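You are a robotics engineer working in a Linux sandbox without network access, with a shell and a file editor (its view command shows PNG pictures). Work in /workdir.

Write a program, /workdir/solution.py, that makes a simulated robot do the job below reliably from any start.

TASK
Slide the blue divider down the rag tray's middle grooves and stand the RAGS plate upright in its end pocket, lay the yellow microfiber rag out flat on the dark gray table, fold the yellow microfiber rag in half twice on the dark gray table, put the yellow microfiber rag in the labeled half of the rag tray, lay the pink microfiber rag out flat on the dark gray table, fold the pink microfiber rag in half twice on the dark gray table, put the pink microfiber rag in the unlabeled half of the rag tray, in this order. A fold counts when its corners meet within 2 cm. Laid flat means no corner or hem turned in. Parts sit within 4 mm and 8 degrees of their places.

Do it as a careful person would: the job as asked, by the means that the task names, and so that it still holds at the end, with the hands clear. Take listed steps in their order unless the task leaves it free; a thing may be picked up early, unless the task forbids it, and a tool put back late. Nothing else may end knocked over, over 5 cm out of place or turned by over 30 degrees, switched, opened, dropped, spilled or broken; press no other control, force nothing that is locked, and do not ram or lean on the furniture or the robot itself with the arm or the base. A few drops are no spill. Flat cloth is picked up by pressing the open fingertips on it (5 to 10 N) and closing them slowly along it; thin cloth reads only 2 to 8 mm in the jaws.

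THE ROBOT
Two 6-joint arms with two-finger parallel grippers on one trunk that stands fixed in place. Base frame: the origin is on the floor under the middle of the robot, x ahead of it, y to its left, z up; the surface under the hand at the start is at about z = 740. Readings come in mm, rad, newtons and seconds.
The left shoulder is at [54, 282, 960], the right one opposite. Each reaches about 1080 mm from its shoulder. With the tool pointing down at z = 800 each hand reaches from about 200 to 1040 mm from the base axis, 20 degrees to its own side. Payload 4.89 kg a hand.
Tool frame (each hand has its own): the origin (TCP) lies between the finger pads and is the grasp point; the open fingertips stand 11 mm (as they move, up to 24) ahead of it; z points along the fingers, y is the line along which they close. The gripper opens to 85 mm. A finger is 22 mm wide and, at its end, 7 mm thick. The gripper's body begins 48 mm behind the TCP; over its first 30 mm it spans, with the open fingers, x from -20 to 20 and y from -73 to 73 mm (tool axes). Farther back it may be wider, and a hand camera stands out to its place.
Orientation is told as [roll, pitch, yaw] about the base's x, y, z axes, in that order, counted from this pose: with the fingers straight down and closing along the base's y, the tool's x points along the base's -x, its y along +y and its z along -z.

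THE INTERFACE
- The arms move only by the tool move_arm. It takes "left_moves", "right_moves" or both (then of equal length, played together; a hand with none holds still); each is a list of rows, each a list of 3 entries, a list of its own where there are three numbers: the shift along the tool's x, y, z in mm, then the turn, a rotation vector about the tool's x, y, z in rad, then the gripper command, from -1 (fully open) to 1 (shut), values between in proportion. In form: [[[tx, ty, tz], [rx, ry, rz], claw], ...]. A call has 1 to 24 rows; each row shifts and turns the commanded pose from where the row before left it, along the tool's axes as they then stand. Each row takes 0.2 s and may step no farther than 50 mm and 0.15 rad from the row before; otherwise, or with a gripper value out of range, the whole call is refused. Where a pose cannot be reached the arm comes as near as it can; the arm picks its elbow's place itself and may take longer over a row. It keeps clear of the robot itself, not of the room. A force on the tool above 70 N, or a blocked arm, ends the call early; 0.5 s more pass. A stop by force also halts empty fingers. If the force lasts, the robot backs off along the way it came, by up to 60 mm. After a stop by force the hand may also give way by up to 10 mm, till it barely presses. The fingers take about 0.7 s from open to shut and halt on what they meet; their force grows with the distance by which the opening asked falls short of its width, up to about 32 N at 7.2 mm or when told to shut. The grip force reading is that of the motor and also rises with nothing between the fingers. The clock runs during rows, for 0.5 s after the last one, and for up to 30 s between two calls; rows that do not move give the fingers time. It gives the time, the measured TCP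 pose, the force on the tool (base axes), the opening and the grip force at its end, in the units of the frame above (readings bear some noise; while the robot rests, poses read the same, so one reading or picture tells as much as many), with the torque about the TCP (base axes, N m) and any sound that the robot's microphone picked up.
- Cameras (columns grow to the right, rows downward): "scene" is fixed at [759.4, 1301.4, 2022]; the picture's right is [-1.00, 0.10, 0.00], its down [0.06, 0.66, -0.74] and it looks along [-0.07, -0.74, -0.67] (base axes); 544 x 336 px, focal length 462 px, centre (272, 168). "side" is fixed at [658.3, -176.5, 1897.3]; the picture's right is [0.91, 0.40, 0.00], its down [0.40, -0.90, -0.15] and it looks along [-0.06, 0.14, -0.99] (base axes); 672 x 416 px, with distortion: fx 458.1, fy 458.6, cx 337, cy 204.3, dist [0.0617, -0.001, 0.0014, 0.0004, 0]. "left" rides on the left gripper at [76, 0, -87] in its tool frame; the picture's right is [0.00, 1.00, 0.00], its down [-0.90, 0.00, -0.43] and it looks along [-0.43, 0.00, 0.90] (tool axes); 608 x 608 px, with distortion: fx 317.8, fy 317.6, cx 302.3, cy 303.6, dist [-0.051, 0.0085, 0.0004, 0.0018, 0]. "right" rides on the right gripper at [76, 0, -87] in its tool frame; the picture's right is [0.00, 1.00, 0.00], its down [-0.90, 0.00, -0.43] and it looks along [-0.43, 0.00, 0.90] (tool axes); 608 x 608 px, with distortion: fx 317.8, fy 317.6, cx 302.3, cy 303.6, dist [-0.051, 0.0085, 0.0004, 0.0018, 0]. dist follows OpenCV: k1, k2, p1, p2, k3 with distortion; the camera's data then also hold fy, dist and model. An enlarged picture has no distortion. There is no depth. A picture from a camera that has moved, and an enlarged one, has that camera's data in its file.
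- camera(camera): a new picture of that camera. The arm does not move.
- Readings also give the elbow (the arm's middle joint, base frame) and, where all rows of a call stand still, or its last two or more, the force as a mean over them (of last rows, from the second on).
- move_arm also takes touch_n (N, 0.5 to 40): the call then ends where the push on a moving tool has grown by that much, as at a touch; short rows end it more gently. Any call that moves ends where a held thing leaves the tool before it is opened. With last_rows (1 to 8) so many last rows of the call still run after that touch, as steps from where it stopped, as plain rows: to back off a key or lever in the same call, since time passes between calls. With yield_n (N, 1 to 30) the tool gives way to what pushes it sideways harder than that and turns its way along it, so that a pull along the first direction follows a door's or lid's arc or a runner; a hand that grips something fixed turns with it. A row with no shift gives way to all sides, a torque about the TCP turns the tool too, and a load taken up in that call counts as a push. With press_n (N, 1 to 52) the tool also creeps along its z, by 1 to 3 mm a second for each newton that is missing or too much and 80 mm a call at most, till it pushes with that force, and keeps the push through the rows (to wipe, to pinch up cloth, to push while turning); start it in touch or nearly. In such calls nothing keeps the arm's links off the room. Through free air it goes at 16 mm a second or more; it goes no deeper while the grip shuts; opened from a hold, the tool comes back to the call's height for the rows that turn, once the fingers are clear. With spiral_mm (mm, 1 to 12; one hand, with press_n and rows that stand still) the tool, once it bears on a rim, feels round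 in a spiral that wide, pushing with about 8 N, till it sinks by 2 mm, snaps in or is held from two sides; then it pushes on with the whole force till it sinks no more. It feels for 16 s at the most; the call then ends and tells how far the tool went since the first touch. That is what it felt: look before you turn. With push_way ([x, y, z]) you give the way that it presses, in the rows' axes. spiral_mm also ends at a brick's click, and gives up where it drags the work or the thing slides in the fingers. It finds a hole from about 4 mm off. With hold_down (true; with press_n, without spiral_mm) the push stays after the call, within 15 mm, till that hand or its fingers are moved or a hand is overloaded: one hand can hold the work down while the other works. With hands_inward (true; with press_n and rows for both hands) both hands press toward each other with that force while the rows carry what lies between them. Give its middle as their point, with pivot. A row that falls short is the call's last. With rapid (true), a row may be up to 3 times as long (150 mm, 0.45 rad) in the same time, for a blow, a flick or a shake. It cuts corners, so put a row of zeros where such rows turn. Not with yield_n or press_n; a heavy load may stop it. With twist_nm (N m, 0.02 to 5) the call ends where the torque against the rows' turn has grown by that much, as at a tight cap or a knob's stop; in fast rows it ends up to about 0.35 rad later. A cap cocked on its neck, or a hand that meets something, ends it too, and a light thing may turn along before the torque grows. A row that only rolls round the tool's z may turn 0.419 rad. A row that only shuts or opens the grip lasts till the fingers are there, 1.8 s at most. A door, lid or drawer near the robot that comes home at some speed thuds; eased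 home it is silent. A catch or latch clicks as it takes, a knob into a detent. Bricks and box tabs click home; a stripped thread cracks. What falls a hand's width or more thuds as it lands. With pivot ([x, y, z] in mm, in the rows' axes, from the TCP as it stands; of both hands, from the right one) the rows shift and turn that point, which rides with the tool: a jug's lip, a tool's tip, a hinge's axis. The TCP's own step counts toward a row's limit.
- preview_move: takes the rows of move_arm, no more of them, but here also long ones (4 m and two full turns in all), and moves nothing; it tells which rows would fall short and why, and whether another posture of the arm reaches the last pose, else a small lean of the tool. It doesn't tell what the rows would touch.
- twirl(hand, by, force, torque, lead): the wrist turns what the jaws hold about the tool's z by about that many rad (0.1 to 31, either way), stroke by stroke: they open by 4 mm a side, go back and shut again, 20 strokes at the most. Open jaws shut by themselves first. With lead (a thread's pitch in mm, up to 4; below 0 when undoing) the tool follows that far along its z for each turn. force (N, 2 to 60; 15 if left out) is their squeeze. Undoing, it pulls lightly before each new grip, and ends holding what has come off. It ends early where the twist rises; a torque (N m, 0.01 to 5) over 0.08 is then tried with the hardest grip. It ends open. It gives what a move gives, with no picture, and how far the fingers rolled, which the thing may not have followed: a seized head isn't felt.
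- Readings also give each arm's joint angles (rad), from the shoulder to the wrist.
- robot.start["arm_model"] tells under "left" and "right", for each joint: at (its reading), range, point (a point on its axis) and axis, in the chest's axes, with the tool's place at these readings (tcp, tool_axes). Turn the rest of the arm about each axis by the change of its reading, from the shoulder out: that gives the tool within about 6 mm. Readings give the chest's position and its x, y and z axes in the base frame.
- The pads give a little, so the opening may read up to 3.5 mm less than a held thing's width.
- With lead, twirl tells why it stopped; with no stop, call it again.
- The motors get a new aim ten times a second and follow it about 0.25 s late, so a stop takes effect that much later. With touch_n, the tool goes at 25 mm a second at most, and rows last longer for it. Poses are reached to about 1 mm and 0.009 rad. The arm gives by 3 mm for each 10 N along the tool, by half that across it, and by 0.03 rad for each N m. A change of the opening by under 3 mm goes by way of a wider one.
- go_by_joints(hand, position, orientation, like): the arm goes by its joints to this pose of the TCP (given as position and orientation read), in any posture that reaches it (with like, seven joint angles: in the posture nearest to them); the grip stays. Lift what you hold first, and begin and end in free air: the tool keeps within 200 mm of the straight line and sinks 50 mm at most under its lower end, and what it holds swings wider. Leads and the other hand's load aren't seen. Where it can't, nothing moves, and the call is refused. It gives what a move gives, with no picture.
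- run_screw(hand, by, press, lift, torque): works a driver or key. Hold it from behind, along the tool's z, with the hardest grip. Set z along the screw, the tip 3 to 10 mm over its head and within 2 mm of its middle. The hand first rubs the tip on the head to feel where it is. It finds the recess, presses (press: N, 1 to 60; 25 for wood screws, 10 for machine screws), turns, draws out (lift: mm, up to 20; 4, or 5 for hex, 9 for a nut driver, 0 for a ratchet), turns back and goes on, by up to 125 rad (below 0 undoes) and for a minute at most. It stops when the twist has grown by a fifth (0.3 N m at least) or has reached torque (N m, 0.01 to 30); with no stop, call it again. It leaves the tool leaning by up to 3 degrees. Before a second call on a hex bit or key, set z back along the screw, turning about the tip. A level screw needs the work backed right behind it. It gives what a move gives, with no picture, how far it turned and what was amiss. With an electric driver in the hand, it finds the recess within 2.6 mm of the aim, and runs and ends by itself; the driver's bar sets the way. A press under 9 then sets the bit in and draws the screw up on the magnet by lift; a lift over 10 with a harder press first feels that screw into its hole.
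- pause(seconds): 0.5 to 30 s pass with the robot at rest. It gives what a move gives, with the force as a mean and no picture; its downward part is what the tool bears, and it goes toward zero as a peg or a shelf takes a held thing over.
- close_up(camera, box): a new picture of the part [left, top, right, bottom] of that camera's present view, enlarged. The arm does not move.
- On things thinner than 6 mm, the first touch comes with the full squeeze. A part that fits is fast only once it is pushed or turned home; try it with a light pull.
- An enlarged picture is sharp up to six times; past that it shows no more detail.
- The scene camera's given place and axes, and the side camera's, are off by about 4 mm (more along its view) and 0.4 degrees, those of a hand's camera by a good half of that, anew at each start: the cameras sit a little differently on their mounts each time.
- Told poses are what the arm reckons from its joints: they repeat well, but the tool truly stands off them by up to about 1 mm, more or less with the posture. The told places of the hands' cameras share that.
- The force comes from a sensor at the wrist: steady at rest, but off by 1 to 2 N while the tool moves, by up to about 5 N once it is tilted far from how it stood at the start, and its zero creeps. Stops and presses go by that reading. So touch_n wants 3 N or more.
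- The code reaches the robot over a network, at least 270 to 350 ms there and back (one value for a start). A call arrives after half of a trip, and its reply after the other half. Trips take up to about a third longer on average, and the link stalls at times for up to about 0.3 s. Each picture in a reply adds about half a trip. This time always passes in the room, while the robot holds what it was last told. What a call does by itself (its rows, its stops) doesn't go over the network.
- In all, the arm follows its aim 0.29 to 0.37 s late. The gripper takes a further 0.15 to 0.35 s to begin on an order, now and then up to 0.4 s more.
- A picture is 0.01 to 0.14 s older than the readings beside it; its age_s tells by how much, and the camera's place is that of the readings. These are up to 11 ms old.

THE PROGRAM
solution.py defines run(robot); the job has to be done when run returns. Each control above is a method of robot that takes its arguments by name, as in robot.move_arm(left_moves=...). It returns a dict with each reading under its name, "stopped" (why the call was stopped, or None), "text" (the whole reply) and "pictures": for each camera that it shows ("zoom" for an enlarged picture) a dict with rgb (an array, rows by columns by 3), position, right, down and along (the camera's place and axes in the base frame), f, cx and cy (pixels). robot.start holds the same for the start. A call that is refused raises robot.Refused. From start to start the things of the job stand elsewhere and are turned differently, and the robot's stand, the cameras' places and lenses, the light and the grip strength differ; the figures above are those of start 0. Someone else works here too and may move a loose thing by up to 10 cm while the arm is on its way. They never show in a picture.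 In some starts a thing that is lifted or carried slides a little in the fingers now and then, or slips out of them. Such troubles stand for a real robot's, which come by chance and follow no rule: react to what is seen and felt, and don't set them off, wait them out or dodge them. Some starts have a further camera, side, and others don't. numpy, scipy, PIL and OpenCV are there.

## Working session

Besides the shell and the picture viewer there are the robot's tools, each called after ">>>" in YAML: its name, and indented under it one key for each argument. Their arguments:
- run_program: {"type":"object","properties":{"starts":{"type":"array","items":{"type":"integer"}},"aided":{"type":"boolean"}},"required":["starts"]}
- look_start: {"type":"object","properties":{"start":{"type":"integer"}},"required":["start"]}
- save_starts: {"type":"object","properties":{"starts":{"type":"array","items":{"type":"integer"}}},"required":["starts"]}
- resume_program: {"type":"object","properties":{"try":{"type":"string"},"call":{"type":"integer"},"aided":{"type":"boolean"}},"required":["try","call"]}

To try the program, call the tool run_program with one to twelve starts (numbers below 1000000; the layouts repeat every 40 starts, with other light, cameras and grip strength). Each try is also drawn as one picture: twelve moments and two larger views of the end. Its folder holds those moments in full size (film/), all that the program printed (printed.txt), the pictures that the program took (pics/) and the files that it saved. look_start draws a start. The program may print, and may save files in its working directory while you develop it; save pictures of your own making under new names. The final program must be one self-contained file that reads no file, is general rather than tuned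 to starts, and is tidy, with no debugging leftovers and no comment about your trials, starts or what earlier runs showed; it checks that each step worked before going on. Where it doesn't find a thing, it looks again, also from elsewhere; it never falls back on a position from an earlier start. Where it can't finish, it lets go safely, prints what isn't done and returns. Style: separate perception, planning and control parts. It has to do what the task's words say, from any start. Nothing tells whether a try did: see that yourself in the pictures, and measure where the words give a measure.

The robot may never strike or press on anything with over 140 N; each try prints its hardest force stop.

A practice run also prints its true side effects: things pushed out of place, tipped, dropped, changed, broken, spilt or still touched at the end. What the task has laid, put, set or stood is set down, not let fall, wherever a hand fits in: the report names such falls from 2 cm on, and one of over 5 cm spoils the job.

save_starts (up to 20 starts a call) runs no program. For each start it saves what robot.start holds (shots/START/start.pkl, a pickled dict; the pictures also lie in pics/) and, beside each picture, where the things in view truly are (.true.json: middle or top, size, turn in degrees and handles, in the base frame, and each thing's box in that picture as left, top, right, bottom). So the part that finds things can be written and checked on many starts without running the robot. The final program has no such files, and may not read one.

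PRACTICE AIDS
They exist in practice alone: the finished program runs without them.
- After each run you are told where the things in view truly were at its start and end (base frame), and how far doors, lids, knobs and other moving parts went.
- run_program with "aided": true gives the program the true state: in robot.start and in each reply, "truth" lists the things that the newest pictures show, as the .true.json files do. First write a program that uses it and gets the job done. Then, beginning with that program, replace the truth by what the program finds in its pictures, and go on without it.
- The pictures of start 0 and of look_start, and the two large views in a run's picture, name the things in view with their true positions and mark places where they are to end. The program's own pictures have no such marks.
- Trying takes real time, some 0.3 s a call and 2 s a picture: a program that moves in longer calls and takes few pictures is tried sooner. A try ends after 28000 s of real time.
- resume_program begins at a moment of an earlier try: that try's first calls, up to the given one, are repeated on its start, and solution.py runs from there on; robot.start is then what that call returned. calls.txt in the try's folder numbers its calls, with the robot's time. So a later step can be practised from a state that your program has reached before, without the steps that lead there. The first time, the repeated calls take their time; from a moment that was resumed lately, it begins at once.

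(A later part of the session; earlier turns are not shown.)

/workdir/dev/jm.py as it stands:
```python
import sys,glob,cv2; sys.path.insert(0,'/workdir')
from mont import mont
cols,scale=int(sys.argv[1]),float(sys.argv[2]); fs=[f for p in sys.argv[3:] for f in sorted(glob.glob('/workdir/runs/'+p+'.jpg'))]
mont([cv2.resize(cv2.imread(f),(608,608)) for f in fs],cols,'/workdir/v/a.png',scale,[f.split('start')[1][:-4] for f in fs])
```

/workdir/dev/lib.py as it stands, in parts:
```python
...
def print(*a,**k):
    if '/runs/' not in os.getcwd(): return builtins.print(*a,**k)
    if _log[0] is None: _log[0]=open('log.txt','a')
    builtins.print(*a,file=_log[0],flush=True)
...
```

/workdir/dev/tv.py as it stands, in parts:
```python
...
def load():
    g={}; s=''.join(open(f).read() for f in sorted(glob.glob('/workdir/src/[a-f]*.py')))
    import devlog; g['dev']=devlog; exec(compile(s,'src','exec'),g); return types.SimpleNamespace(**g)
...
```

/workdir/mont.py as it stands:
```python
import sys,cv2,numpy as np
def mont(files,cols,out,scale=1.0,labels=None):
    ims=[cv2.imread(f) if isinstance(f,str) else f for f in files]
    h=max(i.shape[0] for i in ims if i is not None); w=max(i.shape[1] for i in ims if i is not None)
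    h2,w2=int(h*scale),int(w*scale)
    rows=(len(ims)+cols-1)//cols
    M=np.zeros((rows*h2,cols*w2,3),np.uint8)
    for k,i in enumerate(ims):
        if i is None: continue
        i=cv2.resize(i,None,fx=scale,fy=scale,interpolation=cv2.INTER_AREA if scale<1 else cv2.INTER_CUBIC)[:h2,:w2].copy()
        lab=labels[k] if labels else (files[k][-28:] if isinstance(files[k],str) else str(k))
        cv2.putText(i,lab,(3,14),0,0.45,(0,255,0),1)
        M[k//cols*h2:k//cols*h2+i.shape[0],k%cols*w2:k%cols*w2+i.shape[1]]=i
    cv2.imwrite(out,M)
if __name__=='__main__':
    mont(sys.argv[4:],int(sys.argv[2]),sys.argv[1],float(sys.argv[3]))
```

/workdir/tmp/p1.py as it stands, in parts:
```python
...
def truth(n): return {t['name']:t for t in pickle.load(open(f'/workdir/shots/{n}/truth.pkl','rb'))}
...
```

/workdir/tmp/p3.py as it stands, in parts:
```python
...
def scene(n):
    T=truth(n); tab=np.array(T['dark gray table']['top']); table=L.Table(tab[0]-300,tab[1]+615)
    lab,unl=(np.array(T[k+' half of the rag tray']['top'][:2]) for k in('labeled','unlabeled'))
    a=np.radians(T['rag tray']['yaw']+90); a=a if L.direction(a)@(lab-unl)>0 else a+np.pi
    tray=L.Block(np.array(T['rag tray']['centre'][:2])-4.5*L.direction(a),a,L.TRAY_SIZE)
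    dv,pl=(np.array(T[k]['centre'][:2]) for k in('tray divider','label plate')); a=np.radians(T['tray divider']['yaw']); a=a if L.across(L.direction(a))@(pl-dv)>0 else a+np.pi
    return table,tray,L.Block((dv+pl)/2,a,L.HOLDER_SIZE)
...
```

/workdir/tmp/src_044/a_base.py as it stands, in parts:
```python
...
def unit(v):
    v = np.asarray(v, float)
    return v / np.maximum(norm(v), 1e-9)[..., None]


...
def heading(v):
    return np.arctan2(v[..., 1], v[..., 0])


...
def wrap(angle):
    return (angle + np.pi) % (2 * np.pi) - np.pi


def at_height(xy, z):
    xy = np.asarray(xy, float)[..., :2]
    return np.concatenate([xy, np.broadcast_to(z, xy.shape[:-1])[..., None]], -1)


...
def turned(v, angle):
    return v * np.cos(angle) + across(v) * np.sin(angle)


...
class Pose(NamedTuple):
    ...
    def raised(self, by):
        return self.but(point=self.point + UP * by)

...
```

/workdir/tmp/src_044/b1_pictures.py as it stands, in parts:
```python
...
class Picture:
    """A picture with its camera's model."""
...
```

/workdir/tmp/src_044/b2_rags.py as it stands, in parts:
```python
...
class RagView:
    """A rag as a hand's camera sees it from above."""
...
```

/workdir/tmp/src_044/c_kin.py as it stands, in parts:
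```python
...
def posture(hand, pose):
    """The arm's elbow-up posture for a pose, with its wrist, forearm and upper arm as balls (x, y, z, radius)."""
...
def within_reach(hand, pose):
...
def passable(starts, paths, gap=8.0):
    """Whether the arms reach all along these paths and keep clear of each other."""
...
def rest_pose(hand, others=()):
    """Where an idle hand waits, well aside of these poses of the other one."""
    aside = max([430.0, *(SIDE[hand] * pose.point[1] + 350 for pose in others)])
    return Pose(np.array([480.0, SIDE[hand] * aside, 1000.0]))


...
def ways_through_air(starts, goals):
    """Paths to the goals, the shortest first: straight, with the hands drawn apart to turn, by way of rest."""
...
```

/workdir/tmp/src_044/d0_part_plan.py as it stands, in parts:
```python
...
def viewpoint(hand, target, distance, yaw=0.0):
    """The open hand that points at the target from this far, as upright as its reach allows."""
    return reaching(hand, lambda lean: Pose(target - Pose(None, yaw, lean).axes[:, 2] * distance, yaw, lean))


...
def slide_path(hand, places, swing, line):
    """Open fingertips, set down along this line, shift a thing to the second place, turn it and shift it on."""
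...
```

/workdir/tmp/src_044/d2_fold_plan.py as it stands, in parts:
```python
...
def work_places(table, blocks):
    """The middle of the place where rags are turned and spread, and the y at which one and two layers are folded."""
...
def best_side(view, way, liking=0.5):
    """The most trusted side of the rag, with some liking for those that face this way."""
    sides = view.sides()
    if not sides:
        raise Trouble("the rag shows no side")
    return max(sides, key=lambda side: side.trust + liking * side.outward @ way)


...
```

```bash
cd /workdir && cat src/f1_cloth_ctl.py src/g_job.py dev/devlog.py
```

```text
# ---------------------------------------------------------------- control: cloth

class ClothWork:
    """The hands' work on one rag.

    `layers` is how it was last seen to lie (0: anyhow), `way` is where its end or corner faces that is to be taken
    next, and `loose` is the hand on whose side the corners of that end lie open."""

    def __init__(self, arms, scene, colour):
        self.arms, self.scene, self.colour = arms, scene, colour
        self.middle = scene.find_rag(colour)
        self.layers, self.way, self.loose = 0, -AHEAD, None

    def view(self):
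        """Looks at the rag from right above, wherever it has got to."""
        for _ in range(3):
            over = self.middle
            self.arms.go({"left": viewpoint("left", at_height(over + [5, 0], TABLE_Z), 305)})
            wide = self.arms.look("left")
            outline = rag_outline(wide, self.colour, over, 400, 2.0)
            self.middle = self.scene.find_rag(self.colour) if outline is None else (outline.min(0) + outline.max(0)) / 2
            if outline is not None and norm(self.middle - over) < 75:
                break
        else:
            raise Trouble(f"the {self.colour} rag can't be seen from above")
        margin = outline + 22 * unit(outline - self.middle)
        view = RagView(self.arms.look("left", wide.box_round(at_height(margin, TABLE_Z))), self.colour, self.middle)
        dev.keep(dev.caller() + '_' + self.colour[0].upper(), self.colour)  #dev
        return view

    def holds(self, hands):
        return all(self.arms.width(h) > 0.8 for h in hands)

    def check_hold(self, hands):
        if not self.holds(hands):
            raise Trouble("the fingers hold nothing")

    def slide(self, start, goal, swing, line, pivot=None):
        """Shifts and turns the rag with open fingertips pressed on it. Wide turns are made well within the table."""
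        if pivot is None:
            pivot = self.scene.spot if abs(swing) > 0.35 else start
        places = start, pivot, goal
        path = next(filter(None, (slide_path("left", places, swing, turned(line, slew))
                                  for slew in (0, 0.8, -0.8, 1.6))), None)
        if path is None:
            raise Trouble("the rag is out of reach")
        self.arms.rub({"left": path})
        self.middle = goal + turned(self.middle - start, swing)

    def park(self, _attempt):
        """Slides the rag to the back of the table, unless it leaves room to work on the other where it is."""
        table = self.scene.table
        for _ in range(2):
            view = self.view()
            outline = view.outline - view.centroid
            if view.outline[:, 0].min() > table.front + 350:
                return
            swing = min(np.linspace(-1.2, 1.2, 9), key=lambda a: max(np.ptp(turned(outline, a)[:, 0]), 215) + 10 * abs(a))
            goal = np.array([table.back - 15 - turned(outline, swing)[:, 0].max(),
                             max(view.centroid[1], self.scene.holder.outline[:, 1].max() + 150)])
            self.slide(view.centroid, goal, swing, LEFT, view.centroid)

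    def to_edge(self, view, locate, target):
        """Moves the rag till the end that is to be taken next juts out over the table's edge, round the target.

        locate(view, way) tells the way in which that end truly faces, and its corners. The last stretch is a pull at
        that end, which keeps the cloth smooth. Returns the last view."""
        for _ in range(6):
            way, ends = locate(view, self.way)
            middle, swing = ends.mean(0), wrap(np.pi - heading(way))
            wide = norm(ends[0] - ends[-1]) > 200
            dev.note('to_edge', (ends - target).ravel(), round(swing, 2))  #dev
            aligned = abs(swing) < 0.2 and abs(middle[1] - target[1]) < 25 and middle[0] > target[0] - 6
            if aligned and (ends[:, 0].max() if wide else middle[0]) < target[0] + 6:
                return view
            draw = aligned and wide and plan_draw(
                {h: (end + EDGE_OFFSET * [1, -SIDE[h]], [target[0], end[1]] + EDGE_OFFSET * [1, -SIDE[h]], 0.0)
                 for h, end in zip(HANDS, ends[::-1])}, self.scene.blocks)
            if draw:
                self.arms.rub(draw, 80)
            elif aligned:
                start = middle - way * 70
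                self.slide(start, start + AHEAD * (target[0] - middle[0]), swing / 2, across(way))
            else:
                goal = target + AHEAD * STAGE + turned(view.centroid - middle, swing)
                self.slide(view.centroid, goal, swing, across(way) if wide else way)
            self.way = -AHEAD
            view = self.view()
        raise Trouble("the rag does not come to the table's edge")

    def side_to_edge(self, view, target):
        """Slides the side that is to be taken next out over the table's edge. Returns its corners and the far ones."""
        lengths = side_lengths(view.frame(self.way))[[0, 2], None]

        def locate(seen, way):
            frame = seen.frame(way)
            ways = unit(frame[[0, 3]] - frame[[1, 2]])
            return unit(ways.sum(0)), frame[[1, 2]] + ways * lengths

        view = self.to_edge(view, locate, target)
        return locate(view, -AHEAD)[1], view.frame()[[1, 2]]

    def plan(self, grips, then):
        clamps = plan_clamps(grips, self.scene.blocks, then)
        if clamps is None:
            raise Trouble("the rag's end is out of reach")
        dev.note('clamps', *[np.round([*c.tips, *c[1:]], 2).tolist() for c in clamps.values()])  #dev
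        return clamps

    def clamp(self, clamps, layers, still=()):
        """Shuts the fingers on the cloth at the table's edge. If a hand gets none, all come away open again."""
        paths = each(clamps, lambda c: c.path(layers))
        self.arms.go(each(paths, lambda p: p[0]), still)
        if not self.arms.move(each(paths, lambda p: p[1:]), speed=150) and self.holds(clamps):
            return True
        self.arms.move(each(paths, lambda p: p[4::-1]), speed=150)
        return False

    def clamp_in_turn(self, clamps):
        """With both fingertips on the rag, clamps it so that one hand always keeps it from sliding off the table.

        If a hand gets no cloth, the other takes the rag back onto the table and lets go."""
        arms = self.arms
        pin = arms.aim("right")
        arms.move({"right": [pin.but(rows=2)]}, press_n=6, hold_down=True)
        arms.rise(["left"], 50)
        if not self.clamp({"left": clamps["left"]}, 1, still=["right"]):
            arms.move({"right": [pin.but(point=pin.point + [120, 0, 0])]}, 100, press_n=6)
            arms.rise(["right"], 70)
            return False
        arms.rise(["right"], 50)
        if not self.clamp({"right": clamps["right"]}, 1, still=["left"]):
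            arms.go({}, still=["left"])
            clamp = clamps["left"]
            arms.move({"left": [clamp.pose(clamp.tips + AHEAD * 80, 110, clamp.slant / 2),
                                *clamp.turn_over(clamp.tips + AHEAD * 250, 0)]}, speed=150)
            return False
        return True

    def stretch(self):
        """Draws the hands apart till the hanging rag is taut. Returns each hand's y, eased off a little."""
        arms, y = self.arms, self.scene.spot[1]
        arms.move({h: [pose.but(point=pose.point + [0, y + SIDE[h] * 150 - pose.tips[1], 0], rows=12)]
                   for h, pose in arms.aims().items()}, touch_n=4)
        dev.note('span', round(arms.pose("left").tips[1] - arms.pose("right").tips[1]))  #dev
        return {h: arms.pose(h).tips[1] - SIDE[h] * 4 for h in HANDS}

    def spread(self, draw, corners, overhang, inset):
        """Draws two corners out over the table's edge, clamps them, lets the rag hang and draws it onto the table."""
        arms, front = self.arms, self.scene.table.front
        grips = {h: (np.array([front + 3, y - SIDE[h] * inset]), overhang + 3) for h, y in corners.items()}
        clamps = self.plan(grips, lambda hand, clamp: spread_paths(hand, clamp, front, clamp.tips[1]))
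        arms.drag(draw, 100)
        if not self.clamp_in_turn(clamps):
            return
        arms.must({h: spread_paths(h, c, front, c.tips[1] - SIDE[h] * 8)[0] for h, c in clamps.items()})
        paths = {h: spread_paths(h, clamps[h], front, y) for h, y in self.stretch().items()}
        arms.must(each(paths, lambda p: p[1]), speed=180)
        arms.move(each(paths, lambda p: p[2]), speed=150)

    def brush(self, view):
        """Turns back the corner of which most is missing. False if no hand gets there."""
        frame = view.frame()
        missing = view.missing(frame)
        corner = frame[np.argmax(missing)]
        plan = plan_brush(corner, unit(frame.mean(0) - corner), 2 * missing.max() + 28, self.scene.blocks)
        if plan:
            hand, path = plan
            self.arms.go({hand: path[0]})
            self.arms.must({hand: path[1:]}, speed=80)
        return plan is not None

    def lay_flat(self):
        """Turns the rag's best side to the robot, draws it straight and spreads the rag from it, till it is flat."""
        scene, front, y = self.scene, self.scene.table.front, self.scene.spot[1]
        brushes = draws = spreads = 0
        for step in range(24):
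            view = self.view()
            if view.is_flat():
                self.layers, self.way, self.loose = 1, -AHEAD, None
                dev.flat(self)  #dev
                return view
            if view.outline[:, 0].min() < front:
                start = np.maximum(view.centroid, [front + 60, -np.inf])
                self.slide(start, start + AHEAD * (front + 50 - view.outline[:, 0].min()), 0.0, LEFT)
                continue
            if brushes and view.is_square() and self.brush(view):
                brushes -= 1
                continue
            doubled = spreads and view.area < 0.6 * RAG_SIDE ** 2
            overhang, inset = (11.0, 13.0) if doubled else (OVERHANG, GRIP_INSET)
            side = best_side(view, -AHEAD, 0.8 if step and draws < 2 else 0.3)
            swing, middle = wrap(np.pi - heading(side.outward)), side.first.point + side.chord / 2
            straight = side.bulge < 25 and side.belly < 14 and norm(side.chord) > 255
            ready = (straight or draws >= 2) and abs(swing) < 0.35 and norm(middle - [front + 45, y]) < 100
            moves = (straightening(side, front - overhang, y, EDGE_OFFSET) if ready
                     else straightening(side, front + 20 + side.belly / 2, y, CORNER_OFFSET))
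            paths = abs(swing) < 0.7 and plan_draw(moves, scene.blocks)
            dev.note('draw', round(side.trust, 2), len(side.points), side.chord, round(side.bulge), round(side.belly), round(swing, 2), ready, bool(paths), doubled)  #dev
            if not paths:
                start = view.centroid + 0.35 * (side.points[len(side.points) // 2] - view.centroid)
                self.slide(start, scene.spot + [40, 0], swing, unit(side.chord))
                draws = 0
                continue
            self.middle, draws = np.array([front + 160, y]), draws + 1
            if ready:
                self.spread(paths, {h: goal[1] + SIDE[h] * EDGE_OFFSET[1] for h, (_, goal, _) in moves.items()}, overhang, inset)
                brushes, draws, spreads = 2, 0, spreads + 1
            else:
                self.arms.rub(paths, 100)
        raise Trouble("the rag does not come to lie flat")

    def free_corner(self, hand, expected):
        """The corner of the rag's free end on this hand's side, as its camera sees it while the rag is doubled back."""
        view = RagView(self.arms.look(hand), self.colour, expected + [25, -SIDE[hand] * 20], (55, 90))
        dev.keep('free_' + self.colour[0].upper(), self.colour)  #dev
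        return view.frame()[0 if hand == "right" else 3]

    def fold(self, view, attempt):
        """Folds the end that is to be taken next onto the other end. Returns the view after it."""
        arms, front, layers = self.arms, self.scene.table.front, self.layers
        near, far = self.side_to_edge(view, np.array([front - OVERHANG - 3 * attempt, self.scene.fold_y[layers]]))
        insets = fold_insets(self.loose)
        clamps = self.plan(fold_grips(near, far, front, insets), lambda hand, clamp: fold_paths(clamp, front, layers))
        if not self.clamp(clamps, layers):
            raise Trouble("the fingers miss the rag's end")
        self.layers = 0
        paths = each(clamps, lambda c: fold_paths(c, front, layers))
        arms.must(each(paths, lambda p: p[0]))
        arms.must(each(paths, lambda p: p[1]), speed=160)
        self.check_hold(clamps)
        corners = {h: self.free_corner(h, free_end(c, front) + LEFT * SIDE[h] * insets[h]) for h, c in clamps.items()}
        dev.result('free', *[corners[h] - free_end(c, front) - LEFT * SIDE[h] * insets[h] for h, c in clamps.items()])  #dev
        ends = fold_ends(clamps, corners, self.loose)
        paths = {h: fold_paths(c, front, layers, ends[h]) for h, c in clamps.items()}
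        arms.must(each(paths, lambda p: p[2]), speed=100)
        arms.move(each(paths, lambda p: p[3]), speed=150)
        self.middle = (corners["left"] + corners["right"]) / 2 + AHEAD * RAG_SIDE / 4
        view = self.view()
        dev.folded(self, layers)  #dev
        if not view.is_folded(2 * layers):
            raise Trouble("the rag's corners don't meet")
        self.layers = 2 * layers
        if layers == 1:
            self.choose_end(view)
        else:
            self.way = unit(LEFT * SIDE[self.loose] - AHEAD)
        return view

    def choose_end(self, view):
        """Of the rag folded once, takes the end whose corners lie flatter: they come out on top."""
        frame, rises = view.frame(), {}
        for hand, corner, far in (("left", frame[0], frame[1]), ("right", frame[3], frame[2])):
            along = unit(far - corner)
            outward = -SIDE[hand] * across(along)
            pose = slanting_view(hand, at_height(corner + along * 35, TABLE_Z), outward)
            if followable(hand, [pose], self.scene.blocks):
                rises[hand] = corner_rise(self.arms.look_from(hand, pose), self.colour, corner, along, outward)
                dev.keep('rise_' + self.colour[0].upper(), self.colour)  #dev
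        dev.result('rise', *[round(float(r), 1) for r in rises.values()])  #dev
        self.loose = min(HANDS, key=lambda hand: rises.get(hand, 5.0))
        self.way = -LEFT * SIDE[self.loose]

    def stow(self, view, labeled, attempt):
        """Takes the folded rag by its loose corners and lays it in this half of the tray."""
        arms, scene, front = self.arms, self.scene, self.scene.table.front

        def diagonal(seen, way):
            near, _, far, _ = seen.frame(turned(way, -np.pi / 4))
            return far, near - far

        length = norm(diagonal(view, self.way)[1])

        def locate(seen, way):
            far, along = diagonal(seen, way)
            return unit(along), (far + unit(along) * length)[None]

        view = self.to_edge(view, locate, np.array([front - 34 - 3 * attempt, min(scene.spot[1], 100)]))
        way, (corner,) = locate(view, -AHEAD)
        bite = (front + 3 - corner[0]) / -way[0]
        scene.find_tray()
        middle = scene.half_middle(labeled)
        for way in sorted(direction(scene.tray.angle + np.pi / 4 + np.arange(4) * np.pi / 2), key=lambda w: w[0]):
            clamps = plan_clamps({"right": (corner + AHEAD * bite, bite)}, (),
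                                 lambda hand, clamp: stow_paths(hand, clamp, middle, way, length))
            if clamps:
                break
        else:
            raise Trouble("the tray is out of reach")
        carry, lay, leave = stow_paths("right", clamps["right"], middle, way, length)
        if not self.clamp(clamps, 4):
            raise Trouble("the fingers miss the rag's corner")
        self.layers = 0
        arms.must({"right": carry}, speed=150)
        self.check_hold(["right"])
        arms.must({"right": lay}, speed=90)
        arms.move({"right": leave})

    def check_stowed(self, labeled):
        arms, tray, middle = self.arms, self.scene.tray, self.scene.half_middle(labeled)
        picture = arms.look_from("right", overhead("right", at_height(middle, TABLE_Z), 240, crosswise(tray)))
        view = RagView(picture, self.colour, middle, 200)
        reach = abs(turned(view.outline - middle, -tray.angle)).max()
        dev.keep('tray_' + self.colour[0].upper(), self.colour); dev.stowed(self, reach, turned(view.centroid - middle, -tray.angle))  #dev
        if reach > 102 or not view.is_folded(4):
            raise Trouble("the rag doesn't lie folded in its half of the tray")

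    def set_down(self):
        """Lays on the table what cloth the hands may still hold."""
        arms, (x, y) = self.arms, self.scene.spot
        held = {h: pose for h, pose in arms.aims().items() if pose.opening < 1 and self.holds([h])}
        if held:
            y -= np.mean([pose.tips[1] for pose in held.values()])
            paths = {h: [held_at(h, xy, height, pose.yaw) for xy, height in (
                (pose.tips[:2], 310), ([x - 60, pose.tips[1] + y], 310), ([x + 60, pose.tips[1] + y], 15))]
                for h, pose in held.items()}
            for _ in range(2):
                if not arms.move(paths, speed=150):
                    break
            arms.move({h: [arms.aim(h).but(opening=30, rows=3)] for h in held})
            arms.rise(held, 80)

    def put_away(self, labeled):
        """Flattens, folds and stows the rag. After trouble it goes on from the way in which the rag then lies."""
        def go_on(attempt):
            try:
                view = self.view() if self.layers > 1 else None
                if view is None or not view.is_folded(self.layers):
                    view = self.lay_flat()
                while self.layers < 4:
                    view = self.fold(view, attempt % 3)
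                self.stow(view, labeled, attempt % 3)
            finally:
                self.set_down()

        retried(go_on, 4)
        self.check_stowed(labeled)


# ---------------------------------------------------------------- the job

def prepare_for_rags(arms, scene):
    scene.choose_work_places()
    retried(ClothWork(arms, scene, "pink").park)


def run(robot):
    robot = dev.Spy(robot)  #dev
    arms = Arms(robot)
    scene = Scene(arms)
    todo = [
        ("find the tray and the holder", lambda: retried(scene.survey)),
        ("slide the divider down the tray's grooves", PartWork(arms, scene, DIVIDER).fit),
        ("stand the plate in the tray's pocket", PartWork(arms, scene, PLATE).fit),
        ("put back what was drawn nearer", lambda: retried(scene.put_back)),
        ("make room on the table", lambda: prepare_for_rags(arms, scene)),
        ("flatten, fold and stow the yellow rag", lambda: ClothWork(arms, scene, "yellow").put_away(labeled=True)),
        ("flatten, fold and stow the pink rag", lambda: ClothWork(arms, scene, "pink").put_away(labeled=False)),
    ]
    try:
        while todo:
            todo[0][1]()
            todo.pop(0)
        print("The job is done.")
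    except (Trouble, robot.Refused) as trouble:
        dev.result('TROUBLE', trouble); dev.note('TROUBLE', trouble)  #dev
        print(f"Stopped: {trouble}.\nNot done: " + "; ".join(name for name, _ in todo) + ".")
    try:
        retried(lambda _: arms.go({}), 2)
    except (Trouble, robot.Refused) as trouble:
        print(f"The hands are not back at rest: {trouble}.")
    dev.result('end', arms.reading['clock'])  #dev
import os,re,time,pickle,cv2,sys,numpy as np
n=int(re.search(r'start(\d+)',os.getcwd()).group(1)) if 'start' in os.getcwd() else 0
var=n//40; opt={}; seen={}; truth={}; _f=[None]; count=[0]; robot=None
np.set_printoptions(precision=1,suppress=True,linewidth=200)
def note(*a):
    if _f[0] is None: _f[0]=open('log.txt','a') if 'runs' in os.getcwd() else sys.stdout
    print(*a,file=_f[0],flush=True)
def moved(arms,paths,rows,why,options):
    r=arms.reading; f=sys._getframe(2)
    while f.f_code.co_name in('move','must','go','rise'): f=f.f_back
    ex=[l for l in r['text'].split('\n') if not re.match(r'(left_|right_|chest|clock|left joints|right joints|stops so far|hardest press)',l)]
    note(f"[{r['clock']:.1f} #{robot.calls}] {f.f_code.co_name}:{f.f_lineno} n={rows}",*options,*[f"{h[0]} {np.round(r[h+'_position']).astype(int).tolist()} F{r[h+'_ft_force']} w{r[h+'_gripper_width']}" for h in paths],*[e[:170] for e in ex])
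class Spy:
    def __init__(s,r):
        global robot
        s.r=r; s.start=r.start; s.Refused=r.Refused; s.calls=0; robot=s; truth.update({t['name']:t for t in r.start.get('truth',[])})
    def __getattr__(s,k):
        def call(**kw):
            s.calls+=1; out=getattr(s.r,k)(**kw); truth.update({t['name']:t for t in out.get('truth',[])})
            if out.get('pictures'): s.pic=list(out['pictures'].values())[0]
            return out
        return call
def keep(name,colour=None):
    count[0]+=1; nm=f'{count[0]:02d}_{name}'
    pickle.dump((robot.pic,dict(truth)),open(nm+'.pkl','wb')); cv2.imwrite(nm+'.jpg',robot.pic['rgb'][...,::-1])
    t=truth.get(f'{colour} microfiber rag')
    if t:
        oc=seen[name]=np.array(t['own_corners']); d=np.linalg.norm(oc[:,None]-oc[None],axis=-1)
        note('TOP',n,nm,t['lies_open'],int(t['top_z']),str(oc.astype(int).tolist()).replace(' ',''),'sides',[int(d[i,i-1]) for i in range(4)],'max',int(d.max()))
    else: note('TOP',n,nm)
def snap(arms,name,colour='yellow',hands=('left','right')):
    p=np.mean([arms.pose(h).point for h in hands],0); P=arms.look.__func__.__globals__['Picture']
    sc=P((robot.start if 'scene' in robot.start.get('pictures',{}) else scene_start())['pictures']['scene']); arms.look('scene',sc.box_round([p+d for d in([0,0,30],[0,0,-170],[120,0,0],[-120,0,0],[0,140,-80],[0,-140,-80])])); keep(name,colour)
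def layout(): return {t['name']:t for t in pickle.load(open(f'/workdir/shots/{n%40}/truth.pkl','rb'))}
def ticket(name='/workdir/tmp/ticket'):
    import fcntl
    with open(name,'r+') as f:
        fcntl.flock(f,fcntl.LOCK_EX); k=int(f.read() or 0); f.seek(0); f.write(str(k+1)); f.truncate()
    return k
def scene_start(): return pickle.load(open(f'/workdir/shots/{n%40}/start.pkl','rb'))
def corners(colour='yellow'): return np.array(truth[f'{colour} microfiber rag']['own_corners'])
def result(*a):
    with open('/workdir/tmp/results.txt','a') as f: print(os.path.basename(os.getcwd()),*a,file=f)

def cached(run,name):
    import glob
    return pickle.load(open(glob.glob(f'/workdir/runs/{run}/*_{name}.pkl')[0],'rb'))
def spread(c): return int(np.linalg.norm(c[:,None]-c[None],axis=-1).max())
def rel(c): return str((c-c.mean(0)).round().astype(int).tolist()).replace(' ','')

def caller(): return sys._getframe(2).f_code.co_name.replace('_','')[:10]

def pairs(c):
    c=c.astype(float); d=lambda i,j:np.linalg.norm((c[i]-c[j])[:2]); i=min((1,2,3),key=lambda j:d(0,j)); out=[]
    for a,b in sorted([(0,i),tuple(k for k in (1,2,3) if k!=i)],key=lambda p:c[p[0],1]):
        a,b=(a,b) if c[a,2]>c[b,2] else (b,a); out.append((c[a]-c[b]).astype(int).tolist())
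    return str(out).replace(' ','')
def stack(c):
    c=c[np.argsort(c[:,2])]; return str((c[1:]-c[0]).astype(int).tolist()).replace(' ','')+f' xy{spread(c[:,:2])}/{spread(c)}'
def has(W): return f'{W.colour} microfiber rag' in truth
def flat(W): result(W.colour[0].upper(),'flat',(corners(W.colour)[:,2]-740).astype(int) if has(W) else '',int(W.arms.reading['clock']))
def folded(W,layers):
    if has(W): result(f'F{layers}',(pairs if layers==1 else stack)(corners(W.colour)),W.loose or '')
def stowed(W,reach,off): result('TRAY',stack(corners(W.colour)).split()[-1] if has(W) else '',int(reach),off.round())
```

```bash
cd /workdir && cat tmp/ed.py tmp/p4.py tmp/p3.py dev/tv.py; grep -n "search\|holder" runs/044_start163/log.txt | head -30; tail -30 runs/044_start176/log.txt | cut -c1-250
```

```text
def sub(f,a,b):
    s=open(f).read(); assert a in s,(f,a); open(f,'w').write(s.replace(a,b,1))
def between(f,a,b,new):
    s=open(f).read(); i=s.index(a); j=s.index(b,i) if b else len(s); open(f,'w').write(s[:i]+new+s[j:])
from p3 import *
import json
def pic(f):
    d=json.load(open(f[:-4]+'.json')); d['rgb']=cv2.imread(f)[...,::-1]; return L.Picture(d)
if __name__=='__main__':
    f=sorted(glob.glob('/workdir/runs/039_start2/pics/*right.png'))[2]; print(f); P=pic(f); _,tray,_=scene(2)
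    b,s=L.search_block(P,L.brightness,L.TRAY_SIZE,tray.middle,322); print(b.middle-tray.middle,b.angle,tray.angle,s)
    for r in (9,3):
        e=L.find_edges(P,L.brightness,b,r); print([(k,e.offsets(b)[e.sides==k].round(1)[::4]) for k in range(4)]); b,_=L.fit_edges([e],b)
from p1 import *
def scene(n):
    T=truth(n); tab=np.array(T['dark gray table']['top']); table=L.Table(tab[0]-300,tab[1]+615)
    lab,unl=(np.array(T[k+' half of the rag tray']['top'][:2]) for k in('labeled','unlabeled'))
    a=np.radians(T['rag tray']['yaw']+90); a=a if L.direction(a)@(lab-unl)>0 else a+np.pi
    tray=L.Block(np.array(T['rag tray']['centre'][:2])-4.5*L.direction(a),a,L.TRAY_SIZE)
    dv,pl=(np.array(T[k]['centre'][:2]) for k in('tray divider','label plate')); a=np.radians(T['tray divider']['yaw']); a=a if L.across(L.direction(a))@(pl-dv)>0 else a+np.pi
    return table,tray,L.Block((dv+pl)/2,a,L.HOLDER_SIZE)
if __name__=='__main__':
  for n in range(20):
    table,tray,holder=scene(n); out=[]
    for p in (L.DIVIDER,L.PLATE):
      try:
        a=L.reach_shift(L.grip_pose(p,p.seated(tray)).raised(50),tray,[holder],table)
        if a is not None: L.shift_path(tray,tray.shifted(a)); tray=tray.shifted(a)
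        b=L.reach_shift(L.grip_pose(p,p.standing(holder)).raised(30),holder,[tray],table)
        if b is not None: path=L.shift_path(holder,holder.shifted(b)); holder=holder.shifted(b); out.append(path[0].lean)
        out+=[a,b,np.round(L.plan_flips(p,p.standing(holder),p.seated(tray)))]
      except L.Trouble as e: out.append(str(e))
    print(n,table.front,tray.middle.round(),round(np.degrees(L.wrap(tray.angle))),holder.middle.round(),round(np.degrees(L.wrap(holder.angle))),round(L.gap_between(tray.outline,holder.outline)),*out)
import sys,glob,pickle,types,numpy as np,cv2
sys.path.insert(0,'/workdir'); sys.path.insert(0,'/workdir/dev')
from mont import mont
def load():
    g={}; s=''.join(open(f).read() for f in sorted(glob.glob('/workdir/src/[a-f]*.py')))
    import devlog; g['dev']=devlog; exec(compile(s,'src','exec'),g); return types.SimpleNamespace(**g)
L=load()
def topview(f,half=215,grain=1.0,colour='yellow',marks=True):
    pic,tr=pickle.load(open(f,'rb'))[:2]; t=tr[f'{colour} microfiber rag']; oc=np.array(t['own_corners'])
    P=L.Picture(pic); T=L.TopView(P,np.array(t['centre'][:2]),half,grain=grain); im=T.rgb[...,::-1].copy()
    if marks:
        for k,c in enumerate(oc):
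            p=T.pixel(P.on_level(P.pixels(c),742)).astype(int); cv2.circle(im,tuple(map(int,p)),7,(0,0,255),1); cv2.putText(im,f'{int(c[2]-740)}',tuple(map(int,p+[8,-8])),0,.4,(255,255,255),1)
    return im
if __name__=='__main__':
    fs=sys.argv[2:]; mont([topview(f) for f in fs],int(sys.argv[1]),'/workdir/v/a.png',.9,[f.split('runs/')[-1][:-4] for f in fs])
2:search [384.  196.   48.5] [ 759.6 -415.1] 0.84
12:search [210.  75.  28.] [ 935.8 -439.1] 0.42
14:TOP 163 01_holder
15:holder [ 920.8 -430.1] 83.5 0.43 -4.0 -23.5
21:TOP 163 03_holder
22:holder [ 920.8 -433.1] 83.5 0.42 -4.5 -22.0
28:TOP 163 05_holder
29:holder [ 920.8 -430.1] 83.5 0.43 -3.5 -22.0
35:TOP 163 07_holder
36:holder [ 920.8 -433.1] 83.5 0.42 -3.5 -22.0
37:RETRY install the divider is not in its holder
43:TOP 163 09_holder
44:holder [ 920.8 -433.1] 83.5 0.41 -3.0 -23.0
50:TOP 163 11_holder
51:holder [ 920.8 -430.1] 83.5 0.42 -3.5 -23.0
57:TOP 163 13_holder
58:holder [ 920.8 -433.1] 83.5 0.42 -3.5 -22.0
59:RETRY install the divider is not in its holder
65:TOP 163 15_holder
66:holder [ 920.8 -433.1] 83.5 0.42 -4.0 -22.0
72:TOP 163 17_holder
73:holder [ 920.8 -433.1] 83.5 0.42 -4.5 -21.0
79:TOP 163 19_holder
80:holder [ 920.8 -433.1] 83.5 0.41 -3.5 -21.0
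81:RETRY install the divider is not in its holder
87:TOP 163 21_holder
88:holder [ 920.8 -433.1] 83.5 0.41 -4.0 -22.0
94:TOP 163 23_holder
95:holder [ 920.8 -430.1] 83.5 0.42 -4.0 -22.5
101:TOP 163 25_holder
[363.8 #177] stow:1838 n=24 r [683, -208, 1034] F[0.6, 0.2, 0.5] w4.1
[367.4 #178] stow:1838 n=12 r [778, -455, 962] F[0.0, -0.2, 0.2] w4.1
[371.4 #179] stow:1840 n=15 r [631, -356, 785] F[0.5, -0.3, 2.3] w4.1
[374.6 #180] stow:1841 n=11 r [632, -357, 879] F[0.8, -0.3, -0.5] w18.4
[376.6 #181] look_from:1240 n=5 l [480, 430, 1000] F[0.3, 0.0, 0.2] w84.5 r [755, -377, 979] F[0.4, -0.3, 0.4] w85.3
TOP 176 29_tray_Y 0.27 760 [[599,-330,747],[598,-343,750],[596,-338,748],[599,-331,748]] sides [1, 13, 5, 7] max 13
folded? [150.5 150.7 151.3 149.8] [2.3 1.9 2.3 5.7] 1.046
[379.5 #183] look_from:1240 n=6 l [710, 330, 1140] F[0.9, -0.4, -0.6] w84.5 r [480, -431, 1000] F[0.7, 0.3, 0.1] w85.3
[382.0 #185] view:1562 n=5 l [901, 230, 1042] F[-0.6, -0.1, -0.1] w84.5 r [480, -430, 1001] F[0.3, 0.2, 0.7] w85.3
TOP 176 30_layflat_P 0.28 794 [[985,325,741],[967,215,741],[1037,150,741],[865,195,741]] sides [176, 111, 95, 177] max 182
flat? [115.1  81.9 243.2 228.8] [11.8  2.3  0.5 24.1] 0.28 0.49
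draw 1.83 263 [198.2 -34.1] 64 64 -1.4 False False 0
RETRY go_on no clear way for the arms
[385.1 #188] view:1562 n=3 l [899, 232, 1042] F[0.4, -1.0, -0.5] w84.5 r [480, -430, 1000] F[0.3, -0.1, 1.0] w85.3
TOP 176 31_layflat_P 0.28 794 [[985,325,741],[967,215,741],[1037,150,741],[865,195,741]] sides [176, 111, 95, 177] max 182
flat? [180.5 238.5 180.5 238.5] [59.9 18.7 16.8 88.3] 0.28 0.49
draw 1.81 263 [197.9 -33.7] 65 65 -1.4 False False 0
RETRY go_on no clear way for the arms
[388.4 #191] view:1562 n=3 l [899, 231, 1042] F[-0.7, -0.4, 0.1] w84.5 r [480, -430, 1000] F[0.2, 0.2, 1.1] w85.3
TOP 176 32_layflat_P 0.28 794 [[985,325,741],[967,215,741],[1037,150,741],[865,195,741]] sides [176, 111, 95, 177] max 182
flat? [116.2  81.1 242.5 228.6] [12.1  2.9  0.1 23.5] 0.28 0.48
draw 1.82 263 [198.2 -33.5] 64 64 -1.4 False False 0
RETRY go_on no clear way for the arms
[391.4 #194] view:1562 n=3 l [900, 230, 1041] F[-0.2, -0.8, -0.6] w84.5 r [480, -430, 1001] F[0.2, 0.3, 0.2] w85.3
TOP 176 33_layflat_P 0.28 794 [[985,325,741],[967,215,741],[1037,150,741],[865,195,741]] sides [176, 111, 95, 177] max 182
flat? [115.9  81.7 242.2 228.4] [12.3  2.3  0.3 23.1] 0.28 0.49
draw 1.82 263 [198.2 -33.6] 64 64 -1.4 False False 0
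RETRY go_on no clear way for the arms
TROUBLE no clear way for the arms
[395.5 #197] <lambda>:1913 n=8 l [481, 430, 998] F[0.3, -0.1, 0.1] w84.5 r [480, -430, 999] F[0.6, -0.2, 0.6] w85.3
```

```bash
cd /workdir/tmp && cat > r176.py <<'E'
from p4 import *
import pickle
table,tray,holder=scene(16); blocks=[tray,holder,table.wall]
spot,fy=L.work_places(table,blocks); print(spot,fy)
pc,tr=pickle.load(open('/workdir/runs/044_start176/30_layflat_P.pkl','rb'))
view=L.RagView(L.Picture(pc),'pink',np.array([920,230.]))
side=L.best_side(view,-L.AHEAD,0.3); swing=L.wrap(np.pi-L.heading(side.outward))
start = view.centroid + 0.35 * (side.points[len(side.points) // 2] - view.centroid)
print(start,swing)
starts={'left':L.viewpoint('left',L.at_height(view.middle+[5,0],740),305),'right':L.rest_pose('right')}
print(starts)
for slew in (0,.8,-.8,1.6):
    p=L.slide_path('left',(start,spot,spot+[40,0]),swing,L.turned(L.unit(side.chord),slew))
    if p:
        g=p[0].raised(70); print(slew,p[0],L.posture('left',p[0])[:3],L.posture('left',g)[:3],L.within_reach('left',g))
        goals={'left':g,'right':L.rest_pose('right',[g])}
        for paths in L.ways_through_air(starts,goals): print(L.passable(starts,paths),[(L.within_reach('left',q),round(L.posture('left',q).roll,2),round(L.posture('left',q).spare_reach)) for q in paths['left']])
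E
python3 r176.py
```

```text
[625.  90.] {1: np.float64(90.0), 2: np.float64(10.0)}
[936.27 169.05] -1.4016290449973283
{'left': Pose(point=array([ 896.82,  231.29, 1041.58]), yaw=0.0, lean=array([-0.15,  0.03]), opening=85.0, rows=1), 'right': Pose(point=array([ 480., -430., 1000.]), yaw=0.0, lean=array([0., 0.]), opening=85.0, rows=1)}
0 Pose(point=array([937.5 , 176.27, 761.78]), yaw=np.float64(1.4016290449973283), lean=array([0.12, 0.69]), opening=84, rows=1) (np.float64(17.082108099953075), np.float64(-0.04876456093597144), np.float64(1.2889675683793584)) (np.float64(13.607547983796735), np.float64(-0.04876456093597144), np.float64(1.2889675683793584)) False
False [(True, np.float64(0.06), 42), (True, np.float64(1.3), 26), (np.False_, np.float64(1.29), 14)]
False [(True, np.float64(0.06), 42), (True, np.float64(0.01), 25), (True, np.float64(1.3), 31), (True, np.float64(1.3), 26), (np.False_, np.float64(1.29), 14)]
False [(True, np.float64(0.06), 42), (True, np.float64(-0.05), 28), (True, np.float64(1.3), 30), (True, np.float64(1.3), 26), (np.False_, np.float64(1.29), 14)]
False [(True, np.float64(0.06), 42), (True, np.float64(0.02), 29), (True, np.float64(-0.35), 407), (True, np.float64(1.29), 25), (np.False_, np.float64(1.29), 14)]
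0.8 Pose(point=array([935.6 , 169.97, 758.41]), yaw=np.float64(2.201629044997328), lean=array([-0.06,  0.08]), opening=84, rows=1) (np.float64(34.561506111725066), np.float64(0.11064907612621233), np.float64(2.3147731834797436)) (np.float64(28.550964362236982), np.float64(0.11064907612621233), np.float64(2.3147731834797436)) True
True [(True, np.float64(0.06), 42), (True, np.float64(2.31), 28), (True, np.float64(2.31), 29)]
True [(True, np.float64(0.06), 42), (True, np.float64(0.01), 25), (True, np.float64(2.27), 29), (True, np.float64(2.31), 28), (True, np.float64(2.31), 29)]
True [(True, np.float64(0.06), 42), (True, np.float64(-0.05), 28), (True, np.float64(2.22), 25), (True, np.float64(2.31), 28), (True, np.float64(2.31), 29)]
True [(True, np.float64(0.06), 42), (True, np.float64(0.02), 29), (True, np.float64(-0.35), 407), (True, np.float64(2.28), 21), (True, np.float64(2.31), 29)]
-0.8 Pose(point=array([935.33, 168.41, 758.41]), yaw=np.float64(0.6016290449973285), lean=array([-0.08, -0.06]), opening=84, rows=1) (np.float64(30.56601331197271), np.float64(0.15051456270452018), np.float64(0.7496453926092006)) (np.float64(24.634028721937398), np.float64(0.15051456270452018), np.float64(0.7496453926092006)) True
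True [(True, np.float64(0.06), 42), (True, np.float64(0.75), 24), (True, np.float64(0.75), 25)]
True [(True, np.float64(0.06), 42), (True, np.float64(0.01), 25), (True, np.float64(0.7), 26), (True, np.float64(0.75), 24), (True, np.float64(0.75), 25)]
True [(True, np.float64(0.06), 42), (True, np.float64(-0.05), 28), (True, np.float64(0.64), 25), (True, np.float64(0.75), 24), (True, np.float64(0.75), 25)]
True [(True, np.float64(0.06), 42), (True, np.float64(0.02), 29), (True, np.float64(-0.35), 407), (True, np.float64(0.71), 30), (True, np.float64(0.75), 25)]
1.6 Pose(point=array([935.71, 169.13, 757.91]), yaw=np.float64(-0.1399636085924647), lean=array([-0.05,  0.01]), opening=84, rows=1) (np.float64(27.204826290455344), np.float64(0.1312503618128471), np.float64(-0.008702358040135777)) (np.float64(21.059516780344666), np.float64(0.1312503618128471), np.float64(-0.008702358040135777)) True
True [(True, np.float64(0.06), 42), (True, np.float64(-0.01), 21), (True, np.float64(-0.01), 21)]
True [(True, np.float64(0.06), 42), (True, np.float64(0.01), 25), (True, np.float64(-0.06), 22), (True, np.float64(-0.01), 21), (True, np.float64(-0.01), 21)]
True [(True, np.float64(0.06), 42), (True, np.float64(-0.05), 28), (True, np.float64(-0.11), 31), (True, np.float64(-0.01), 21), (True, np.float64(-0.01), 21)]
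True [(True, np.float64(0.06), 42), (True, np.float64(0.02), 29), (True, np.float64(-0.35), 407), (True, np.float64(-0.05), 26), (True, np.float64(-0.01), 21)]
```

```bash
cd /workdir && cat tmp/sl.py; ls runs | sed 's/_.*//' | uniq | tail -12 | tr '\n' ' '; grep -h "ended" -B1 runs/044_start168/log.txt runs/044_start174/log.txt | cut -c1-220; ls runs/044_start168/*.pkl | head -20; python3 - <<'E'
import pickle
p,t=pickle.load(open('/workdir/runs/044_start168/07_gripped.pkl','rb')) if 0 else (None,None)
T=pickle.load(open('/workdir/shots/8/truth.pkl','rb'))
for t in T: 
    if 'rag' not in t['name'] or 'tray' in t['name']: print(t)
E
```

```text
import sys,glob,pickle,re,numpy as np
np.set_printoptions(precision=1,suppress=True)
n=0;first=True
for d in sorted(glob.glob('/workdir/runs/0[34]*_start*')):
    fs=sorted(glob.glob(d+'/*.pkl')); name=None; g=None
    for f in fs:
        if 'see_' in f: name='tray divider' if 'divider' in f else 'label plate'
        if not re.search('gripped|hover|stuck',f) or not name: continue
        pic,tr=pickle.load(open(f,'rb'))[:2]
        if name not in tr: continue
        t=tr[name]; A=np.array([pic['right'],pic['down'],pic['along']]); 
        x=-0.9035*A[1]-0.4286*A[2]; z=-0.4286*A[1]+0.9035*A[2]; y=A[0]; tcp=np.array(pic['position'])-76*x+87*z
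        rel=np.array([x,y,z])@(np.array(t['centre'])-tcp)
        if first: print(t); first=False
        if 'gripped' in f: g=rel; n+=1
        elif g is not None and (np.abs(rel-g).max()>1.6 or t.get('tilt',0)>1.5): print(f.split('runs/')[1],name[-5:],rel-g,'tilt',t.get('tilt'),'lean',round(np.degrees(np.arccos(-z[2])),1))
print(n)
033 034 035 036 037 038 039 040 041 042 043 044 [54.1 #30] lower:1462 n=14 touch_n r [774, -402, 798] F[0.0, -0.3, 0.1] w4.1 stopped in row 12 (right hand): the force on the tool changed by as much as was asked; the commanded pose now lies on the row's line, as far al
  ended [-1. -3. -5.] -3 [-0.7 -5. ] [0.07, 0.0, -0.01]
--
[87.1 #45] lower:1462 n=24 touch_n r [580, -376, 825] F[-0.3, 0.4, 1.0] w4.4 stopped in row 24 (right hand): the force on the tool changed by as much as was asked; the commanded pose now lies on the row's line, as far al
  ended [   6.   -1. -142.] 0 [0.3 2. ] [-0.08, -0.11, -0.01]
--
[103.2 #52] lower:1462 n=24 touch_n r [680, -389, 816] F[0.0, 0.3, 0.2] w4.4 stopped in row 17 (right hand): the force on the tool changed by as much as was asked; the commanded pose now lies on the row's line, as far al
  ended [   0.   -7. -132.] -1 [2.3 1.7] [-0.04, -0.02, 0.0]
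--
[130.4 #66] lower:1462 n=9 touch_n r [580, -376, 814] F[0.4, -0.2, 0.5] w4.4 stopped in row 6 (right hand): the force on the tool changed by as much as was asked; the commanded pose now lies on the row's line, as far alo
  ended [ -1.  -1. -37.] 3 [-2.5 -3.7] [0.04, 0.06, 0.0]
--
[57.3 #30] lower:1462 n=14 touch_n r [722, -491, 798] F[0.0, -0.3, 0.5] w4.0 stopped in row 12 (right hand): the force on the tool changed by as much as was asked; the commanded pose now lies on the row's line, as far al
  ended [-6. -2. -7.] -3 [-4.8  9.1] [0.02, -0.04, 0.0]
--
[86.4 #45] lower:1462 n=24 touch_n r [614, -654, 823] F[0.2, -0.5, 1.1] w4.4 stopped in row 24 (right hand): the force on the tool changed by as much as was asked; the commanded pose now lies on the row's line, as far al
  ended [   2.   -1. -122.] 0 [-0.6  2.8] [0.08, 0.03, -0.01]
--
[102.4 #52] lower:1462 n=24 touch_n r [669, -570, 815] F[-0.4, -0.7, 1.1] w4.4 stopped in row 18 (right hand): the force on the tool changed by as much as was asked; the commanded pose now lies on the row's line, as far 
  ended [  -1.   -5. -122.] -6 [-0. -0.] [0.06, -0.02, 0.0]
runs/044_start168/01_holder.pkl
runs/044_start168/02_see_divider.pkl
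runs/044_start168/03_gripped.pkl
runs/044_start168/04_hover.pkl
runs/044_start168/05_seated.pkl
runs/044_start168/06_see_plate.pkl
runs/044_start168/07_gripped.pkl
runs/044_start168/08_hover.pkl
runs/044_start168/09_stuck.pkl
runs/044_start168/10_see_plate.pkl
runs/044_start168/11_gripped.pkl
runs/044_start168/12_hover.pkl
runs/044_start168/13_seated.pkl
runs/044_start168/14_park_P.pkl
runs/044_start168/15_park_P.pkl
runs/044_start168/16_layflat_Y.pkl
runs/044_start168/17_layflat_Y.pkl
runs/044_start168/18_layflat_Y.pkl
runs/044_start168/19_layflat_Y.pkl
runs/044_start168/20_toedge_Y.pkl
{'name': 'rag tray', 'centre': [769.0, -401.0, 765.0], 'size': [196.0, 393.0, 50.0], 'yaw': -98.0, 'tilt': 0, 'foot_top_z': [740.0, 790.0], 'box': [395, 54, 514, 222]}
{'name': 'tray divider', 'centre': [829.0, -33.0, 775.0], 'size': [188.0, 4.0, 58.0], 'yaw': -110.0, 'tilt': 0, 'foot_top_z': [746.0, 804.0], 'box': [265, 165, 343, 171]}
{'name': 'label plate', 'centre': [787.0, -18.0, 775.0], 'size': [70.0, 5.0, 58.0], 'yaw': -110.0, 'tilt': 0, 'foot_top_z': [746.0, 804.0], 'box': [289, 184, 319, 188]}
{'name': 'dark gray table', 'top': [800.0, -55.0, 740.0], 'size': [1210.0, 578.0], 'yaw': -90.0}
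{'name': 'labeled half of the rag tray', 'top': [679.0, -389.0, 743.0], 'size': [186.0, 180.0], 'yaw': -98.0}
{'name': 'unlabeled half of the rag tray', 'top': [869.0, -415.0, 743.0], 'size': [186.0, 180.0], 'yaw': -98.0}
```

```bash
cd /workdir && for f in runs/0{38,39,40,41,42,43,44}_start*/log.txt; do l=$(grep -h "ended" $f | sed 's/.*ended \[\([^]]*\)\].*/\1/' | awk '{printf "%s ", $3}'); [ -n "$l" ] && echo -n "$(dirname $f | sed 's/runs\///;s/_start/:/') $l| "; done; echo; cd tmp; python3 sl.py | tail -22 | cut -c1-150
```

```text
040:1 -9. -41. | 040:10 -17. -35. | 040:17 -10. -148. | 040:2 -14. -41. | 040:45 -13. -37. | 040:48 -13. -34. | 040:7 -8. -38. | 044:160 6. -71. | 044:165 -10. -38. | 044:166 -67. -45. | 044:167 -9. -34. | 044:168 -5. -142. -132. -37. | 044:170 -8. -44. | 044:171 -16. -34. | 044:172 -4. -35. | 044:173 -2. -44. | 044:174 -7. -122. -122. | 044:176 -12. -37. | 
039_start7/14_hover.pkl vider [-0.5  1.1 19.3] tilt 3 lean nan
039_start7/15_stuck.pkl vider [-0.1  1.4 18.6] tilt 2 lean 0.6
039_start9/04_hover.pkl vider [-1.6  1.1  3.7] tilt 0 lean nan
039_start9/05_stuck.pkl vider [-1.1  0.9  4.2] tilt 0 lean nan
039_start9/06_hover.pkl vider [-1.3  1.4  3.7] tilt 0 lean 0.2
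039_start9/07_stuck.pkl vider [-1.   1.9  4.1] tilt 0 lean 0.6
039_start9/08_hover.pkl vider [-1.6  1.   3.7] tilt 0 lean nan
039_start9/09_stuck.pkl vider [-1.7  1.7  9.4] tilt 0 lean nan
039_start9/10_hover.pkl vider [-1.5  1.2  9.2] tilt 0 lean 0.6
039_start9/11_stuck.pkl vider [-0.8  0.9  9.3] tilt 0 lean 0.3
039_start9/12_hover.pkl vider [-1.5  1.6  9.4] tilt 0 lean nan
039_start9/13_stuck.pkl vider [-1.3  1.2  9.2] tilt 0 lean nan
039_start9/14_hover.pkl vider [-1.4  1.1  9.1] tilt 0 lean 0.2
039_start9/15_stuck.pkl vider [-0.9  1.3 36.4] tilt 0 lean 0.3
040_start10/09_hover.pkl plate [ 1.9  0.3 -0.3] tilt 0 lean nan
044_start160/08_hover.pkl plate [-0.5 -0.7  5.5] tilt 0 lean 0.5
044_start166/04_hover.pkl vider [ 0.5 -0.5  4.6] tilt 0 lean nan
044_start168/09_stuck.pkl plate [ 0.7 -0.6  3.4] tilt 16 lean nan
044_start173/08_hover.pkl plate [-333.2  279.3   81.1] tilt 0 lean nan
044_start173/11_hover.pkl plate [0.4 0.6 3.5] tilt 0 lean nan
044_start174/09_stuck.pkl plate [-0.1 -0.2 11.6] tilt 0 lean nan
70/workdir/tmp/sl.py:16: RuntimeWarning: invalid value encountered in arccos
  elif g is not None and (np.abs(rel-g).max()>1.6 or t.get('tilt',0)>1.5): print(f.split('runs/')[1],name[-5:],rel-g,'tilt',t.get('tilt'),'lean',round(np.degrees(np.arccos(-z[2])),1))
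```

```bash
cd /workdir && python3 dev/jm.py 4 0.6 '044_start168/08_hover*' '044_start168/09_stuck*' '044_start168/13_seated*' '044_start174/10_see*'
```

```text
(no output)
```

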